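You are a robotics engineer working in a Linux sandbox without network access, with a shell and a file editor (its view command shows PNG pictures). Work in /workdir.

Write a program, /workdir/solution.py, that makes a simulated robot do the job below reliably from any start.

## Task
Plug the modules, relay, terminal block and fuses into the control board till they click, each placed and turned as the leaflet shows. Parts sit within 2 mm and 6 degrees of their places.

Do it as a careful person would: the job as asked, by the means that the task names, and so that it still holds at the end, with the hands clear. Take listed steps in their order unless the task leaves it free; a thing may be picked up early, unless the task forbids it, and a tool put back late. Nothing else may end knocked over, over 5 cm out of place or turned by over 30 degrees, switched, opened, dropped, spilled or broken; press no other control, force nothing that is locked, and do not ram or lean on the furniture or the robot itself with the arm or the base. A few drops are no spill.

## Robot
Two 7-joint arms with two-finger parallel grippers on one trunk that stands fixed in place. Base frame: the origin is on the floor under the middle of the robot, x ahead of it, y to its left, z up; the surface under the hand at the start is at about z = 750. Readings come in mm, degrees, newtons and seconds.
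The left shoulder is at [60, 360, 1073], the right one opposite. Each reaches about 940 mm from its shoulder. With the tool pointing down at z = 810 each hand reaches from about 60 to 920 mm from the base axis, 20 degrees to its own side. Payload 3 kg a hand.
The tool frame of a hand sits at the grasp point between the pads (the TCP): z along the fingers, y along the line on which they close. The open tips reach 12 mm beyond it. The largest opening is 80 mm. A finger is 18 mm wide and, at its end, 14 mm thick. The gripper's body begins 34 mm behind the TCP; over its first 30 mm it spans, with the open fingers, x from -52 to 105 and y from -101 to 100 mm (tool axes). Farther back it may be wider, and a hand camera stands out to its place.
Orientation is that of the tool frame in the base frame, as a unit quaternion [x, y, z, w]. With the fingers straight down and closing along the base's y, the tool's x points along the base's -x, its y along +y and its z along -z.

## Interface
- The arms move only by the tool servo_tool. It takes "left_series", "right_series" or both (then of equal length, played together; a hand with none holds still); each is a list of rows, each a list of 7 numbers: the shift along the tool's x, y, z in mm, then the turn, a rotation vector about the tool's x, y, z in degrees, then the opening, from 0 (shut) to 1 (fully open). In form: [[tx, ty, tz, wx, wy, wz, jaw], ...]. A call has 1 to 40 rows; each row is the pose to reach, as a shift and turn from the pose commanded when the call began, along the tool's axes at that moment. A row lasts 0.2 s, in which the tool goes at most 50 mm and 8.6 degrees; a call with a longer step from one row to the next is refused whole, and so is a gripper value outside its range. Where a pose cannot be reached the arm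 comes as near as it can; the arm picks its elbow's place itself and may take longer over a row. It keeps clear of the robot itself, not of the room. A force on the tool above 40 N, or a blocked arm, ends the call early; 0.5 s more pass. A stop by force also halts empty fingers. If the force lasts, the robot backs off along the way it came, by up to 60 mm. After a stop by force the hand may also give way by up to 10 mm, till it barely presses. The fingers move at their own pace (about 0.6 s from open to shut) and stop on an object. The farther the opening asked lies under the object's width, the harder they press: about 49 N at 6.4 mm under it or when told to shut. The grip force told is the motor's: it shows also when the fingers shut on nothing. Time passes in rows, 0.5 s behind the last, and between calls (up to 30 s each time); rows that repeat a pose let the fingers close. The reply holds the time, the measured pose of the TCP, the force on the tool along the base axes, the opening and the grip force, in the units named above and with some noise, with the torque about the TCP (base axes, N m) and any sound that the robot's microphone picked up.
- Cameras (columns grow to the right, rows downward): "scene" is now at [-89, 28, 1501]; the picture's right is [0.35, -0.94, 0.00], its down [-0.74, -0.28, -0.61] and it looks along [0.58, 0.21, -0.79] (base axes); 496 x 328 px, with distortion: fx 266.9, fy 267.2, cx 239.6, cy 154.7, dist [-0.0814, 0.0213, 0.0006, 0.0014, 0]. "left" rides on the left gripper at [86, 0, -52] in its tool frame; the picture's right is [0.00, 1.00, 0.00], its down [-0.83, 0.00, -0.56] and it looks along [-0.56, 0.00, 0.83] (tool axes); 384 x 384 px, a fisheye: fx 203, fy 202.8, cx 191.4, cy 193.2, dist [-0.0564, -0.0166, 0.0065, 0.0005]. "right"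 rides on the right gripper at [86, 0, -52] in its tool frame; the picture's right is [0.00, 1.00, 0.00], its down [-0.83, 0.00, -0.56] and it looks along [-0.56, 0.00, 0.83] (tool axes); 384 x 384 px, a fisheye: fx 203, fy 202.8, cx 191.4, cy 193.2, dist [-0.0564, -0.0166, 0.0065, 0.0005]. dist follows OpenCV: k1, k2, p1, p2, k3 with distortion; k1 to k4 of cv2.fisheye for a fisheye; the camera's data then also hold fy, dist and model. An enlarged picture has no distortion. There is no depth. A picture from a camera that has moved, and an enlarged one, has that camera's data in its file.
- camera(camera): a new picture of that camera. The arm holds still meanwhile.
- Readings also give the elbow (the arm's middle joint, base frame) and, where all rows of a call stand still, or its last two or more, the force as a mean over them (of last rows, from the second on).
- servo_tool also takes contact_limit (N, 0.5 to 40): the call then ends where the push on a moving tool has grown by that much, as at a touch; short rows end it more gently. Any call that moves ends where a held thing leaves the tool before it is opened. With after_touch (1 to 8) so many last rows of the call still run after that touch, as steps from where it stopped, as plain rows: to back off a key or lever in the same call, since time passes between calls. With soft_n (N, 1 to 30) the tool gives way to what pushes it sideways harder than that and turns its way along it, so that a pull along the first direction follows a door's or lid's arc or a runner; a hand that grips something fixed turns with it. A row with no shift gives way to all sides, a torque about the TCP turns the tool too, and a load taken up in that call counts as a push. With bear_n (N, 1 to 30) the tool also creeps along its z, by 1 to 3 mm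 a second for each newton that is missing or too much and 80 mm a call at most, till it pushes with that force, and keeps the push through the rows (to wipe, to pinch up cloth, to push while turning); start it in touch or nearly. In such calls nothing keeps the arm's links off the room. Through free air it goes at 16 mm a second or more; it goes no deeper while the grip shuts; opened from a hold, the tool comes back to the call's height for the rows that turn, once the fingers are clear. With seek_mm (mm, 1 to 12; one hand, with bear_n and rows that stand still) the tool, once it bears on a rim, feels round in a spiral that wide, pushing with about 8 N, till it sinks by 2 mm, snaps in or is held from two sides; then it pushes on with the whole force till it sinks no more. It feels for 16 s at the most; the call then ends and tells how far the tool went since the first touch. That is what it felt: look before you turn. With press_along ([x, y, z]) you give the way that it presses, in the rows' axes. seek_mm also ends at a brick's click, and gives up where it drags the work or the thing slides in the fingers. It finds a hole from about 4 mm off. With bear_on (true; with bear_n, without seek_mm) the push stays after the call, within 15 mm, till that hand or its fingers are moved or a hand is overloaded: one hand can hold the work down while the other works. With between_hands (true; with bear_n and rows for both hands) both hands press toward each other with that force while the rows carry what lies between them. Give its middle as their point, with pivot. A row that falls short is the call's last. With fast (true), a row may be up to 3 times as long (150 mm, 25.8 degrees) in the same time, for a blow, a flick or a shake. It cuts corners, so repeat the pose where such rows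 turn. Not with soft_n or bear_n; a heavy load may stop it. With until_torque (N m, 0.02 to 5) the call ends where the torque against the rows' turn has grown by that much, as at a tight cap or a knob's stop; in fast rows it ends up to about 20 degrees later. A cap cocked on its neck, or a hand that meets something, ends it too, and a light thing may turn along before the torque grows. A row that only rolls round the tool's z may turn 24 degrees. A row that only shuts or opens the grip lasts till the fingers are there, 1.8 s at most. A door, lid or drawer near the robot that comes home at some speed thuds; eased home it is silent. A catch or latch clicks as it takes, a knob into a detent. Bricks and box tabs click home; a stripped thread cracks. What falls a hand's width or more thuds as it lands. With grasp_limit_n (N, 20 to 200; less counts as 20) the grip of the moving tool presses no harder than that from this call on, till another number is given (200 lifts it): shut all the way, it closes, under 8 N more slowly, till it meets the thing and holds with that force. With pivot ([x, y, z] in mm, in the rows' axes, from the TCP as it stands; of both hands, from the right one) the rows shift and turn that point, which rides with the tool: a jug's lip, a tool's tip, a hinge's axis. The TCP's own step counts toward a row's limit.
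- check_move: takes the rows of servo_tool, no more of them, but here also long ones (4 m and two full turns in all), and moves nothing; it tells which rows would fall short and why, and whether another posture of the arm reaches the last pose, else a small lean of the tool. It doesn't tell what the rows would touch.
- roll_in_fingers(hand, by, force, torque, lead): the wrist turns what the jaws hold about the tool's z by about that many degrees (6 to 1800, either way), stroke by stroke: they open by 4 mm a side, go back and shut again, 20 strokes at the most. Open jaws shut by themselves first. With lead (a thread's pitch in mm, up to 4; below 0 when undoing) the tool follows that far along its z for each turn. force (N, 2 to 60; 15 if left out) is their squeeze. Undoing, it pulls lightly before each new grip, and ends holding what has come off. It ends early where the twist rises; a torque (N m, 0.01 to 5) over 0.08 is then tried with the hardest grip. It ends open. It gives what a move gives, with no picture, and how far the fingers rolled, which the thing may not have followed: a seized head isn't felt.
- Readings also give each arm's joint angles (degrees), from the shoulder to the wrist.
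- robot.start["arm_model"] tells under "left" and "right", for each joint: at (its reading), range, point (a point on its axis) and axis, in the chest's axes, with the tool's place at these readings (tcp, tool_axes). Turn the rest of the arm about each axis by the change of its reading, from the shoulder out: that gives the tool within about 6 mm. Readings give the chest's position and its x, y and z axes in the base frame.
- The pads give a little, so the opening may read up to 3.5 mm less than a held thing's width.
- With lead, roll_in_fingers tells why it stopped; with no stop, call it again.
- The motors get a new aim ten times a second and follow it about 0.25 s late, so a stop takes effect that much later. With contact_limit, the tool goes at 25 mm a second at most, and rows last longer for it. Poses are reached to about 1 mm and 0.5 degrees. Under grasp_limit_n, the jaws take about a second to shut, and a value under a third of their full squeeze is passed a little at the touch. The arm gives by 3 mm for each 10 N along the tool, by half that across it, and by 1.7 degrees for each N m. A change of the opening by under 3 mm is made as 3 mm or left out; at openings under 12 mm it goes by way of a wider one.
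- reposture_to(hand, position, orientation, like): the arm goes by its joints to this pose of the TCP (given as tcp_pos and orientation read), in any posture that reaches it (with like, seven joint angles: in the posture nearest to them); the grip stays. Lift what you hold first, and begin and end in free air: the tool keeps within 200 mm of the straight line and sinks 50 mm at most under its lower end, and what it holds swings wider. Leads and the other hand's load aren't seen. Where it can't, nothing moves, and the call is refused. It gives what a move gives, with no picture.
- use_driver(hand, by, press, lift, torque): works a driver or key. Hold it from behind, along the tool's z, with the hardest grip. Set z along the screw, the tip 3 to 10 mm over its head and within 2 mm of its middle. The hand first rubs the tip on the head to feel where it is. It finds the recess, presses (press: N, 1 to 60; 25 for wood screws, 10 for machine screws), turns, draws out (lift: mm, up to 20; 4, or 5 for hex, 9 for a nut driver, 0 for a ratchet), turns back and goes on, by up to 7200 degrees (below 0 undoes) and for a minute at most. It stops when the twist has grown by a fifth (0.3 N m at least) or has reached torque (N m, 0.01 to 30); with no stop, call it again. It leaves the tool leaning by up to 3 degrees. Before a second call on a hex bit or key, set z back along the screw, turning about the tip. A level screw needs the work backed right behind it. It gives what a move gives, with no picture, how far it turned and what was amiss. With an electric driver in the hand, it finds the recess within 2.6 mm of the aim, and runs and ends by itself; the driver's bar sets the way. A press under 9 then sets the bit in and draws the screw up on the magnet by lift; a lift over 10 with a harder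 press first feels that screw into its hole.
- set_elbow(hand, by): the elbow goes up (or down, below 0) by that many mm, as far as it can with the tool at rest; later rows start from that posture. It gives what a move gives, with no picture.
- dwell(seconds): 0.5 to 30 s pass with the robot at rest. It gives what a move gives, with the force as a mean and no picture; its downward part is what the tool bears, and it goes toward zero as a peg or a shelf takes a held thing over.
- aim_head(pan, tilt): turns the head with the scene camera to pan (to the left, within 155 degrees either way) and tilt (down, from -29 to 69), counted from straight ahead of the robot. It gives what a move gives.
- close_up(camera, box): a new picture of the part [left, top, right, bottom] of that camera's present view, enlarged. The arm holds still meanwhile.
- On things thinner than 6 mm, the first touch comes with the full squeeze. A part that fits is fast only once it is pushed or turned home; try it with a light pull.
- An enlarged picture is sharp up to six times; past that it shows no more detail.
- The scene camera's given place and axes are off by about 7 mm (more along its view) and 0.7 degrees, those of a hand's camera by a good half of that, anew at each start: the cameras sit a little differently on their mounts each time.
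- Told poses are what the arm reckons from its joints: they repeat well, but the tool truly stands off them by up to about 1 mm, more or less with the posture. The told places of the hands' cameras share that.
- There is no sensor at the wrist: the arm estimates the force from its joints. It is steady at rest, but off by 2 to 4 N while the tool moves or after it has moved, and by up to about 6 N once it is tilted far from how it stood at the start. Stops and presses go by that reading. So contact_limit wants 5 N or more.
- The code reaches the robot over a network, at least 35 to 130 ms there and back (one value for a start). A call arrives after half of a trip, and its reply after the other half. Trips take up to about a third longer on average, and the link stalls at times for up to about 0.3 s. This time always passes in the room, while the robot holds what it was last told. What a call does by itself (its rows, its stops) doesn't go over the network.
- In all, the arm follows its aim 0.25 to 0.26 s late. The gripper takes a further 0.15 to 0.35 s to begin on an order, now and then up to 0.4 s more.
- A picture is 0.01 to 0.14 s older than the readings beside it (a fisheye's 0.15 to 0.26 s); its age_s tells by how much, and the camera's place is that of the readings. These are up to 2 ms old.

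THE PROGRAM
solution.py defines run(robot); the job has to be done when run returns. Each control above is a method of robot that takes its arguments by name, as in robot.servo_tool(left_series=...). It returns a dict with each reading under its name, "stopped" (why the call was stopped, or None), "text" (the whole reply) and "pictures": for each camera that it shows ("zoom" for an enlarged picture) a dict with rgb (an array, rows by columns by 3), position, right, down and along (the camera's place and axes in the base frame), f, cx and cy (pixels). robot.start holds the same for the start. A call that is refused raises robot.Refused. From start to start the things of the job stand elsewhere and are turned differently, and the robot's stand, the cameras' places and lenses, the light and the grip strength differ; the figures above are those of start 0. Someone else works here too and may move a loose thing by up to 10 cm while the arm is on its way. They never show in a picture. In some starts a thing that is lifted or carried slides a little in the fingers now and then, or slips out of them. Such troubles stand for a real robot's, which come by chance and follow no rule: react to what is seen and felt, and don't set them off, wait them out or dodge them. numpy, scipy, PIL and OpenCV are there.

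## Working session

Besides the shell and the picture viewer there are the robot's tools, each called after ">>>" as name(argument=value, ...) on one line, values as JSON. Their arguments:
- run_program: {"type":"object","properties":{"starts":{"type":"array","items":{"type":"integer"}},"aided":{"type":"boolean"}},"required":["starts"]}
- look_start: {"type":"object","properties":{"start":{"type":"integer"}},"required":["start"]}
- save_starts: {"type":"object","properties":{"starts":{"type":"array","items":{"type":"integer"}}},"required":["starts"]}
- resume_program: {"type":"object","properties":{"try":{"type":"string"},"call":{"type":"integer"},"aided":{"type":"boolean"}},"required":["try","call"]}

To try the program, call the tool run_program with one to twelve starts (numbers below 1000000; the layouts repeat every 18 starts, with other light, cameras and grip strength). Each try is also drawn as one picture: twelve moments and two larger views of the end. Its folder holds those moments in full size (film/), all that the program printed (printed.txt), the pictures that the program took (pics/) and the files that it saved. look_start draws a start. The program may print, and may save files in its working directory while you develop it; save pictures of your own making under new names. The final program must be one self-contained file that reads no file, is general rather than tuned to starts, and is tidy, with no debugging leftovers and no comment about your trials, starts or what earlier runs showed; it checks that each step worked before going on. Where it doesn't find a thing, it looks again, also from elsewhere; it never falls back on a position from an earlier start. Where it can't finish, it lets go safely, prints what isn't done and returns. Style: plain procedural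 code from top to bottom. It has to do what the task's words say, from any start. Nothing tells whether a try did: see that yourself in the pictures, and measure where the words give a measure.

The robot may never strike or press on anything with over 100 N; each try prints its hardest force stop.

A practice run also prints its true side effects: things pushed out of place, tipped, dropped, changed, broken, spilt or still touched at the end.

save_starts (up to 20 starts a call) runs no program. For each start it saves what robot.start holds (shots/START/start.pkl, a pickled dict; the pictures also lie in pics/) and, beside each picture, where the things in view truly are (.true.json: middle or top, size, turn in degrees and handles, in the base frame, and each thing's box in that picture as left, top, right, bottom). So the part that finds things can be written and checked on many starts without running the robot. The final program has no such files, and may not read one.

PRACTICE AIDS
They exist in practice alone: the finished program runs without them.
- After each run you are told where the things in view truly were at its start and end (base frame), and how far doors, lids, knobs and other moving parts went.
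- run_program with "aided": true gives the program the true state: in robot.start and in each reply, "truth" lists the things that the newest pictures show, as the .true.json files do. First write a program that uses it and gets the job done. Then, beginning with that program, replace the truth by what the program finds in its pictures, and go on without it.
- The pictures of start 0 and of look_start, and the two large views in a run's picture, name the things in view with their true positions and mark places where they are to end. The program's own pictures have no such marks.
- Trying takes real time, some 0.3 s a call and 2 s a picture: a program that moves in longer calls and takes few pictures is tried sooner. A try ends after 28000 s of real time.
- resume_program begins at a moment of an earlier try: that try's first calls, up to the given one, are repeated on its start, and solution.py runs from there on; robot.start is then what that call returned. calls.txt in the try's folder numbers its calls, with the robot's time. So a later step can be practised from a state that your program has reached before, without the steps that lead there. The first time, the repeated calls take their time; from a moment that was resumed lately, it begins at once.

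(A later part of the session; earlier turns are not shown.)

View /workdir/tmp/a.png

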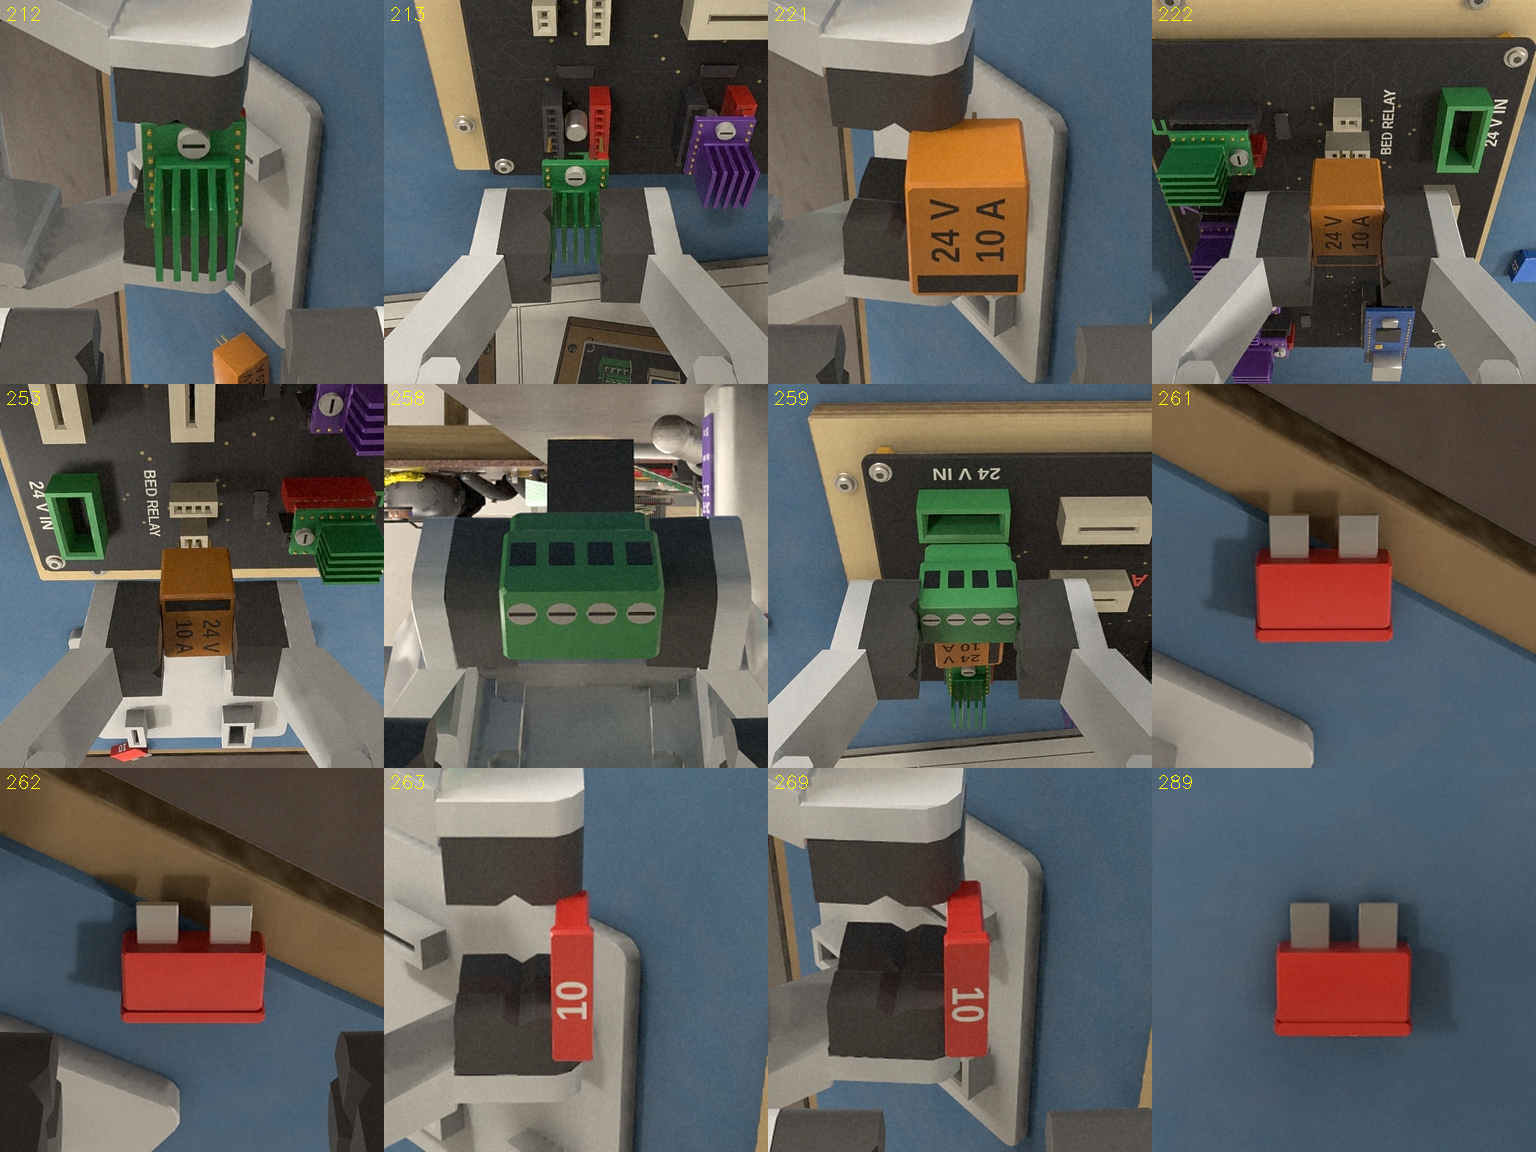

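```bash
cd /workdir && wc -l src/*.py
```

```text
   54 src/10_head.py
  133 src/20_models.py
  163 src/30_vision.py
  109 src/35_search.py
  108 src/40_robot.py
   39 src/42_arm.py
  144 src/43_space.py
   47 src/45_calib.py
   77 src/50_room.py
  123 src/55_survey.py
  173 src/60_grips.py
  224 src/70_work.py
   24 src/90_run.py
 1418 total
```

```bash
cd /workdir && cat src/10_head.py src/20_models.py src/30_vision.py
```

```text
import itertools

import cv2
import numpy as np
from scipy.optimize import least_squares
from scipy.spatial.transform import Rotation

EX, EY, EZ = np.eye(3)


def unit(v):
    return v / np.linalg.norm(v, axis=-1, keepdims=True)


def frame(turn=(0, 0, 0), shift=(0, 0, 0)):
    """A 4 x 4 pose from a rotation vector in degrees and a shift in mm."""
    pose = np.eye(4)
    pose[:3, :3] = Rotation.from_rotvec(np.array(turn, float), degrees=True).as_matrix()
    pose[:3, 3] = shift
    return pose


def posed(axes, place):
    """A pose from its x, y and z axes and its origin."""
    return frame(Rotation.from_matrix(np.array(axes, float).T).as_rotvec(degrees=True), place)


def turn_of(pose):
    return Rotation.from_matrix(pose[:3, :3]).as_rotvec(degrees=True)


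def inverse(pose):
    return np.linalg.inv(pose)


def carry(pose, points):
    return np.asarray(points, float) @ pose[:3, :3].T + pose[:3, 3]


def nudged(pose, step):
    """The pose shifted by step[:3] and turned about its own origin by step[3:], both in outer axes."""
    new = frame(step[3:]) @ pose
    new[:3, 3] = pose[:3, 3] + step[:3]
    return new


def apart(a, b):
    """The step that nudges pose b into pose a."""
    return np.r_[a[:3, 3] - b[:3, 3], turn_of(a @ inverse(b))]


def close(a, b, mm, degrees):
    step = apart(a, b)
    return np.linalg.norm(step[:3]) < mm and np.linalg.norm(step[3:]) < degrees
# Each stuff's red, green and blue when the mat is in balance, and how far its hue, saturation and log brightness stray.
COLOURS = {
    'mat': (66, 89, 109, 0.010, 0.025, 0.60), 'black': (44, 41, 38, 0.020, 0.030, 0.45),
    'steel': (165, 158, 145, 0.015, 0.025, 0.45), 'cream': (186, 172, 140, 0.012, 0.022, 0.45),
    'wood': (169, 138, 90, 0.015, 0.030, 0.50), 'gold': (155, 124, 62, 0.015, 0.070, 0.55),
    'red': (150, 42, 36, 0.040, 0.130, 0.60), 'orange': (195, 112, 44, 0.016, 0.060, 0.60),
    'green': (50, 128, 62, 0.030, 0.080, 0.65), 'purple': (85, 47, 116, 0.025, 0.065, 0.70),
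    'blue': (52, 93, 170, 0.012, 0.070, 0.55), 'navy': (55, 80, 130, 0.012, 0.065, 0.50),
}
STUFF = {name: k for k, name in enumerate(COLOURS)}
BACKGROUND = STUFF['mat']
PITCH = 2.54


def misfit_table():
    """For every colour, in steps of 4, how badly it suits each stuff, from 0 to 4."""
    colours = np.stack(np.meshgrid(*[np.arange(3, 257, 4.0)] * 3, indexing='ij'), -1)
    total, white, costs = colours.sum(-1), np.array([0.345, 0.336, 0.319]), []
    for name, (*like, hue, saturation, light) in COLOURS.items():
        tint = np.array(like) / sum(like) - white
        off = colours / total[..., None] - white - tint
        along = off @ unit(tint)
        cost = ((off ** 2).sum(-1) - along ** 2) / (hue + 2 / total) ** 2 + along ** 2 / (saturation + 3 / total) ** 2
        costs.append(np.minimum(0.5 * cost + 0.5 * (np.log(total / sum(like)) / light) ** 2, 2.5 if name == 'mat' else 4))
    return np.stack(costs, -1).astype(np.float32)


def make_model(blocks, spacing):
    """A model from blocks (stuff, middle, size, bevel), with points along the blocks' edges."""
    points, runs, faces, owner = [], [], [], []
    for n, (_, middle, size, bevel) in enumerate(blocks):
        half = np.array(size) / 2
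        for k, si, sj in itertools.product(range(3), (-1, 1), (-1, 1)):
            run, a, b = np.eye(3)[k], si * np.eye(3)[k - 1], sj * np.eye(3)[k - 2]
            corner = middle + (a + b) * half
            lines = [(corner - b * bevel, a, unit(a + b)), (corner - a * bevel, b, unit(a + b))]
            count = int(2 * (half[k] - bevel) / spacing)
            for start, one, other in lines if bevel else [(corner, a, b)]:
                for t in (2 * np.arange(count) + 1 - count) / max(count, 1):
                    points.append(start + run * t * (half[k] - bevel))
                    runs.append(run)
                    faces.append((one, other))
                    owner.append(n)
    middles, sizes = (np.array([block[k] for block in blocks], float) for k in (1, 2))
    low, high = middles - sizes / 2, middles + sizes / 2
    return dict(points=np.array(points), runs=np.array(runs), faces=np.array(faces), owner=np.array(owner),
                low=low, high=high, middle=(low.min(0) + high.max(0)) / 2,
                radius=np.linalg.norm(high.max(0) - low.min(0)) / 2,
                stuff=np.array([STUFF[block[0]] for block in blocks]))


def hand_boxes(gap, margin=0.0):
    """The fingers, the gripper's body and its camera as boxes in the tool frame."""
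    boxes = [((-21, -104, -100), (21, 104, -34)), ((-52, -16, -88), (-20, 16, -46))]
    for side in (-1, 1):
        for wide, inner, outer, back, front in ((9, 0, 14, -7, 12), (10, 8, 20, -15, -7), (11, 9, 28, -34, -15)):
            ys = sorted((side * (gap / 2 + inner), side * (gap / 2 + outer)))
            boxes.append(((-wide, ys[0], back), (wide, ys[1], front)))
    boxes = np.array(boxes, float)
    return boxes[:, 0] - margin, boxes[:, 1] + margin


def board_blocks():
    """The control board: x to its right, y to its back, z up from the middle of its top face."""
    sockets = [('black', (-46, -21 + y), (40.6, 5.25)) for y in (-7.62, 7.62)]
    for x in (-57, -19, 19, 57):
        sockets += [('red', (x - 6.35, 30), (5.25, 22.8)), ('black', (x + 6.35, 30), (5.25, 22.8))]
    sockets += [('cream', (19, -6), (24.05, 10.05)), ('cream', (19, -36), (24.05, 10.05)),
                ('cream', (51.9, -6), (5.25, 12.65)), ('cream', (64.1, -6), (5.25, 7.55)),
                ('green', (58, -38), (24.45, 12.05))]
    return ([(stuff, (*middle, SOCKET_TOP / 2), (*size, SOCKET_TOP), 0) for stuff, middle, size in sockets]
            + [('black', (0, 0, -0.8), (170, 110, 1.6), 0), ('wood', (0, 0, -13.5), (200, 124, 9), 0)])


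def holder_blocks():
    """The loose parts holder, from the middle of its underside."""
    cups = [((-26, 26), (21.2, 14), (14, 7)), ((26, 26), (28.1, 14), (21, 7)), ((-26, -26), (22.6, 7.5), (15.5, 1.5)),
            ((26, -26), (22.6, 7.5), (15.5, 1.5))]
    return ([('steel', (0, 0, 2.4), (96, 104, 4.8), 0)] + [('steel', (*at, 9), (*size, 8.5), 0) for at, size, _ in cups]
            + [('black', (*at, 13.25), (*hole, 0.1), 0) for at, _, hole in cups])


def pin_row(x, count, top, along_x=False):
    places = [(x, y) for y in (np.arange(count) - (count - 1) / 2) * PITCH]
    return [('gold', (*place[::-1 if along_x else 1], (top - 6) / 2), (0.64, 0.64, top + 6), 0) for place in places]


# A part's frame has the board's axes when it is plugged in, and its origin where it then meets its socket.
def processor_blocks():
    return ([('navy', (0, 0, 3.35), (44.9, 18.2, 1.6), 0), ('steel', (-17, 0, 7.35), (14.1, 12.1, 6.4), 0.6),
             ('black', (5, 0, 4.75), (10, 10, 1.2), 0), ('steel', (16.5, 0, 5.15), (5, 6, 2), 0.4)]
            + [('black', (0, y, 1.27), (38.1, 2.54, 2.54), 0) for y in (-7.62, 7.62)]
            + pin_row(-7.62, 15, 4.95, True) + pin_row(7.62, 15, 4.95, True))


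def driver_blocks(stuff):
    return ([(stuff, (0, 0, 3.35), (15.24, 20.32, 1.6), 0), (stuff, (0, 2.2, 5.5), (11, 14.1, 2.75), 0),
             ('red', (-6.35, 0, 1.27), (2.54, 20.32, 2.54), 0), ('black', (6.35, 0, 1.27), (2.54, 20.32, 2.54), 0),
             ('steel', (0, -7.4, 5.2), (3, 3, 2.1), 0.4)]
            + [(stuff, (x, 2.2, 11.5), (1, 14.1, 9.2), 0) for x in (-5, -2.5, 0, 2.5, 5)]
            + pin_row(-6.35, 8, 4.95) + pin_row(6.35, 8, 4.95))


def relay_blocks():
    return ([('orange', (0, 0, 7.7), (19, 15.5, 15.4), 0.6), ('black', (-6.8, 0, 15.4), (3, 13, 0.1), 0)]
            + pin_row(-6.1, 4, 0) + pin_row(6.1, 2, 0))


def terminal_blocks():
    ways = np.arange(-3, 4, 2) * PITCH
    return ([('green', (0, 0, 6.25), (21, 13.3, 12.5), 0.6), ('green', (0, 0, -3.3), (20, 7.9, 8.6), 0.6)]
            + [('steel', (x, -1.9, 12.5), (2.9, 2.9, 0.2), 0) for x in ways]
            + [('black', (x, -6.65, 5), (3, 0.2, 3), 0) for x in ways])


def fuse_blocks(stuff):
    return ([(stuff, (0, 0, 5.8), (18.3, 4.5, 11.6), 0.5), (stuff, (0, 0, 11.55), (19.1, 5.4, 1.9), 0.4)]
            + [('steel', (x, 0, -3.25), (5.2, 0.65, 6.5), 0) for x in (-4.62, 4.62)])


MISFITS = misfit_table()
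SOCKET_TOP = 8.45
BOARD_HEIGHT = 17.0
HOLDER = make_model(holder_blocks(), 1.5)
BOARD = make_model(board_blocks(), 1.5)
MODELS = {name: make_model(blocks, 0.7) for name, blocks in {
    'processor': processor_blocks(), 'purple driver': driver_blocks('purple'), 'green driver': driver_blocks('green'),
    'relay': relay_blocks(), 'terminal block': terminal_blocks(), 'red fuse': fuse_blocks('red'),
    'blue fuse': fuse_blocks('blue')}.items()}
# The leaflet's steps: each part with its socket on the board.
STEPS = [('processor', -46, -21), ('purple driver', -57, 30), ('purple driver', -19, 30), ('purple driver', 19, 30),
         ('green driver', 57, 30), ('relay', 58, -6), ('terminal block', 58, -38), ('red fuse', 19, -6),
         ('blue fuse', 19, -36)]
INNER_WEIGHT = 0.3


def project(view, points):
    local = carry(view['inward'], points)
    if 'dist' not in view:
        return local[..., :2] / np.maximum(local[..., 2:], 1.0) * view['f'] + view['centre']
    off = np.linalg.norm(local[..., :2], axis=-1, keepdims=True) + 1e-9
    angle = np.arctan2(off, local[..., 2:])
    return local[..., :2] / off * angle * np.polyval([*view['dist'][::-1], 1], angle ** 2) * view['f'] + view['centre']


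def rays(view, pixels):
    flat = (np.asarray(pixels, float) - view['centre']) / view['f']
    return unit(np.concatenate([flat, np.ones(flat.shape[:-1] + (1,))], -1) @ view['pose'][:3, :3].T)


def placed(view, pose):
    return dict(view, pose=pose, inward=inverse(pose))


def cast(eye, ways, low, high):
    """Distance along each ray to each axis-parallel box, infinite where it misses."""
    slow = (1 / np.where(np.abs(ways) < 1e-7, 1e-7, ways)).astype(np.float32)
    near, far = np.float32(0), np.float32(np.inf)
    for k in range(3):
        a = slow[:, k, None] * (low[:, k] - eye[k]).astype(np.float32)
        b = slow[:, k, None] * (high[:, k] - eye[k]).astype(np.float32)
        near, far = np.maximum(near, np.minimum(a, b)), np.minimum(far, np.maximum(a, b))
    return np.where(far > near, near, np.inf)


def screen_distance(view, ways):
    """How far each ray gets before it meets something known to stand in the view."""
    reach = np.full(len(ways), np.inf)
    for pose, low, high in view['screens']:
        eye = carry(inverse(pose), view['pose'][:3, 3])
        reach = np.minimum(reach, cast(eye, ways @ pose[:3, :3], low, high).min(1))
    return reach


def stuff_along(model, pose, view, ways):
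    """The model's stuff that each ray meets first, or BACKGROUND, and the distance to it."""
    eye = carry(inverse(pose), view['pose'][:3, 3])
    reach = cast(eye, ways @ pose[:3, :3], model['low'], model['high'])
    first = reach.min(1)
    return np.where(np.isfinite(first), model['stuff'][reach.argmin(1)], BACKGROUND), first


def misfit(colours, stuff):
    index = np.clip(colours / 4, 0, 63).astype(int)
    return MISFITS[index[..., 0], index[..., 1], index[..., 2], stuff]


def sample(view, pixels):
    grid = pixels.astype(np.float32)
    return cv2.remap(view['image'], grid[..., 0], grid[..., 1], cv2.INTER_LINEAR, borderMode=cv2.BORDER_REPLICATE)


def inside(view, pixels, margin=3):
    return ((pixels > margin) & (pixels < np.array(view['image'].shape[1::-1]) - 1 - margin)).all(-1)


def seen_edges(model, pose, view):
    """The model's edge points that the view should show: pixel, outward normal, stuff on both sides, and
    how each moves along its normal when the pose is nudged."""
    camera = view['pose'][:3, 3]
    eye = carry(inverse(pose), camera)
    toward = eye - model['points']
    facing = (np.einsum('nk,nfk->nf', toward, model['faces']) > 0).sum(1)
    world = carry(pose, model['points'])
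    pixels = project(view, world)
    pick = np.nonzero((facing > 0) & inside(view, pixels))[0]
    length = np.linalg.norm(toward[pick], axis=1)
    reach = cast(eye, -toward[pick] / length[:, None], model['low'], model['high'])
    reach[np.arange(len(pick)), model['owner'][pick]] = np.inf
    clear = np.minimum(reach.min(1, initial=np.inf), screen_distance(view, unit(world[pick] - camera)))
    pick = pick[clear > length - 0.1]
    world, pixels = world[pick], pixels[pick]
    along = unit(project(view, world + 0.1 * model['runs'][pick] @ pose[:3, :3].T) - pixels + 1e-9)
    normal = along[:, ::-1] * [1, -1]
    outward = project(view, world + 0.1 * model['faces'][pick].sum(1) @ pose[:3, :3].T) - pixels
    normal *= np.where((outward * normal).sum(1) < 0, -1, 1)[:, None]
    slope = np.stack([((project(view, world + 0.1 * e) - pixels) * normal).sum(1) * 10 for e in (EX, EY, EZ)], 1)
    own = model['stuff'][model['owner'][pick]]
    beyond = stuff_along(model, pose, view, rays(view, pixels + 1.5 * normal))[0]
    outline = facing[pick] == 1
    return dict(pick=pick, pixels=pixels, normal=normal, own=own, beyond=np.where(outline, beyond, own),
                outline=outline, slope=np.c_[slope, np.radians(np.cross(world - pose[:3, 3], slope))])


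def edge_profiles(view, edges, steps):
    tangent = edges['normal'][:, ::-1] * [1, -1]
    line = edges['pixels'][:, None] + edges['normal'][:, None] * steps[:, None]
    return sum(sample(view, line + k * tangent[:, None]) for k in (-1.5, 0, 1.5)) / 3


def border_strength(view, edges, steps):
    """Along each edge point's normal, how much each place looks like the border between its two stuffs (0 to 1)."""
    colours = edge_profiles(view, edges, steps)
    lean = np.clip(misfit(colours, edges['beyond'][:, None]) - misfit(colours, edges['own'][:, None]), -1.5, 1.5)
    kernel = np.array([[1, 1, 1, 0, -1, -1, -1]], np.float32) / 9
    return np.maximum(cv2.filter2D(lean.astype(np.float32), -1, kernel, borderType=cv2.BORDER_REPLICATE), 0)


def best_peaks(strength, steps, reach):
    """For each row the offset and height of its best peak, near ones preferred."""
    middle = strength[:, 1:-1]
    peaks = (middle >= strength[:, 2:]) & (middle > strength[:, :-2]) & (np.abs(steps[1:-1]) <= reach)
    peaks &= (strength[:, 2:] > 0) & (strength[:, :-2] > 0)
    worth = np.where(peaks, np.sqrt(middle) * np.exp(-0.5 * (steps[1:-1] / reach) ** 2), 0)
    rows, k = np.arange(len(worth)), worth.argmax(1) + 1
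    a, b, c = strength[rows, k - 1], strength[rows, k], strength[rows, k + 1]
    offset = steps[k] + (steps[1] - steps[0]) * np.clip(0.5 * (a - c) / np.minimum(a - 2 * b + c, -1e-6), -1, 1)
    return offset, np.where(worth.max(1) > 0, b, 0)


def edge_offsets(model, pose, view, reach, sharp):
    """Finds the model's edges within reach (mm) of where the pose puts them: by colour, or by contrast if sharp.
    Gives the edges, their offsets in pixels, their weights and the reach in pixels."""
    edges = seen_edges(model, pose, view)
    usable = ((edges['own'] != edges['beyond']) | sharp) & ((edges['own'] != STUFF['gold']) | (reach < PITCH / 3))
    edges = {key: value[usable] for key, value in edges.items()}
    reach = max(reach * view['f'] / np.linalg.norm(pose[:3, 3] - view['pose'][:3, 3]), 1.5)
    if not len(edges['pick']):
        return edges, np.zeros(0), np.zeros(0), reach
    if sharp:
        steps = np.arange(-reach - 2, reach + 2.1, 0.5)
        colours = edge_profiles(view, edges, steps)
        contrast = np.linalg.norm(colours[:, 2:] - colours[:, :-2], axis=2)
        rise = cv2.filter2D(misfit(colours, edges['own'][:, None]), -1, np.array([[-1, -1, -1, 0, 1, 1, 1]]) / 3)
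        contrast[(rise[:, 1:-1] < -0.4) & (edges['own'] != edges['beyond'])[:, None]] = 0
        offset, height = best_peaks(contrast, steps[1:-1], reach)
        weight = np.clip((height - 3) / 12, 0, 1) * np.where(edges['outline'], 1, INNER_WEIGHT)
    else:
        stride = max(reach / 10, 0.7)
        steps = np.arange(-reach - 4 * stride, reach + 4.1 * stride, stride)
        offset, weight = best_peaks(border_strength(view, edges, steps), steps, reach)
    return edges, offset, weight, reach


def align(model, pose, views, reaches, sharp=False, doubt=None, prior=None):
    """Moves the pose till the model's edges lie on those of the views. doubt is the 6 x 6 covariance of the prior
    pose. Gives the pose, the share of edges that agree and the information that the views hold about the pose."""
    stiff = np.linalg.inv(np.diag([20.0] * 3 + [30.0] * 3) ** 2 if doubt is None else doubt)
    prior = pose if prior is None else prior
    agreed, known = 0.0, np.zeros((6, 6))
    for reach in reaches:
        found = [edge_offsets(model, pose, view, reach, sharp) for view in views]
        slope = np.concatenate([f[0]['slope'] / f[3] for f in found])
        offset = np.concatenate([f[1] / f[3] for f in found])
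        weight = np.concatenate([f[2] for f in found])
        if weight.sum() < 5:
            return pose, 0.0, np.zeros((6, 6))
        step = np.zeros(6)
        for width in (1.0, 0.6, 0.4, 0.3, 0.25):
            trust = weight / (1 + ((offset - slope @ step) / width) ** 2) ** 2
            known = slope.T * trust @ slope
            step = np.linalg.solve(known + stiff, slope.T @ (trust * offset) + stiff @ apart(prior, pose))
        pose = nudged(pose, step)
        counted = np.concatenate([(f[0]['own'] != f[0]['beyond']) | (f[0]['own'] == BACKGROUND) for f in found])
        agreed = ((weight > 0.2) & (np.abs(offset - slope @ step) < 0.5))[counted].sum() / max(counted.sum(), 1)
    return pose, agreed, known
```

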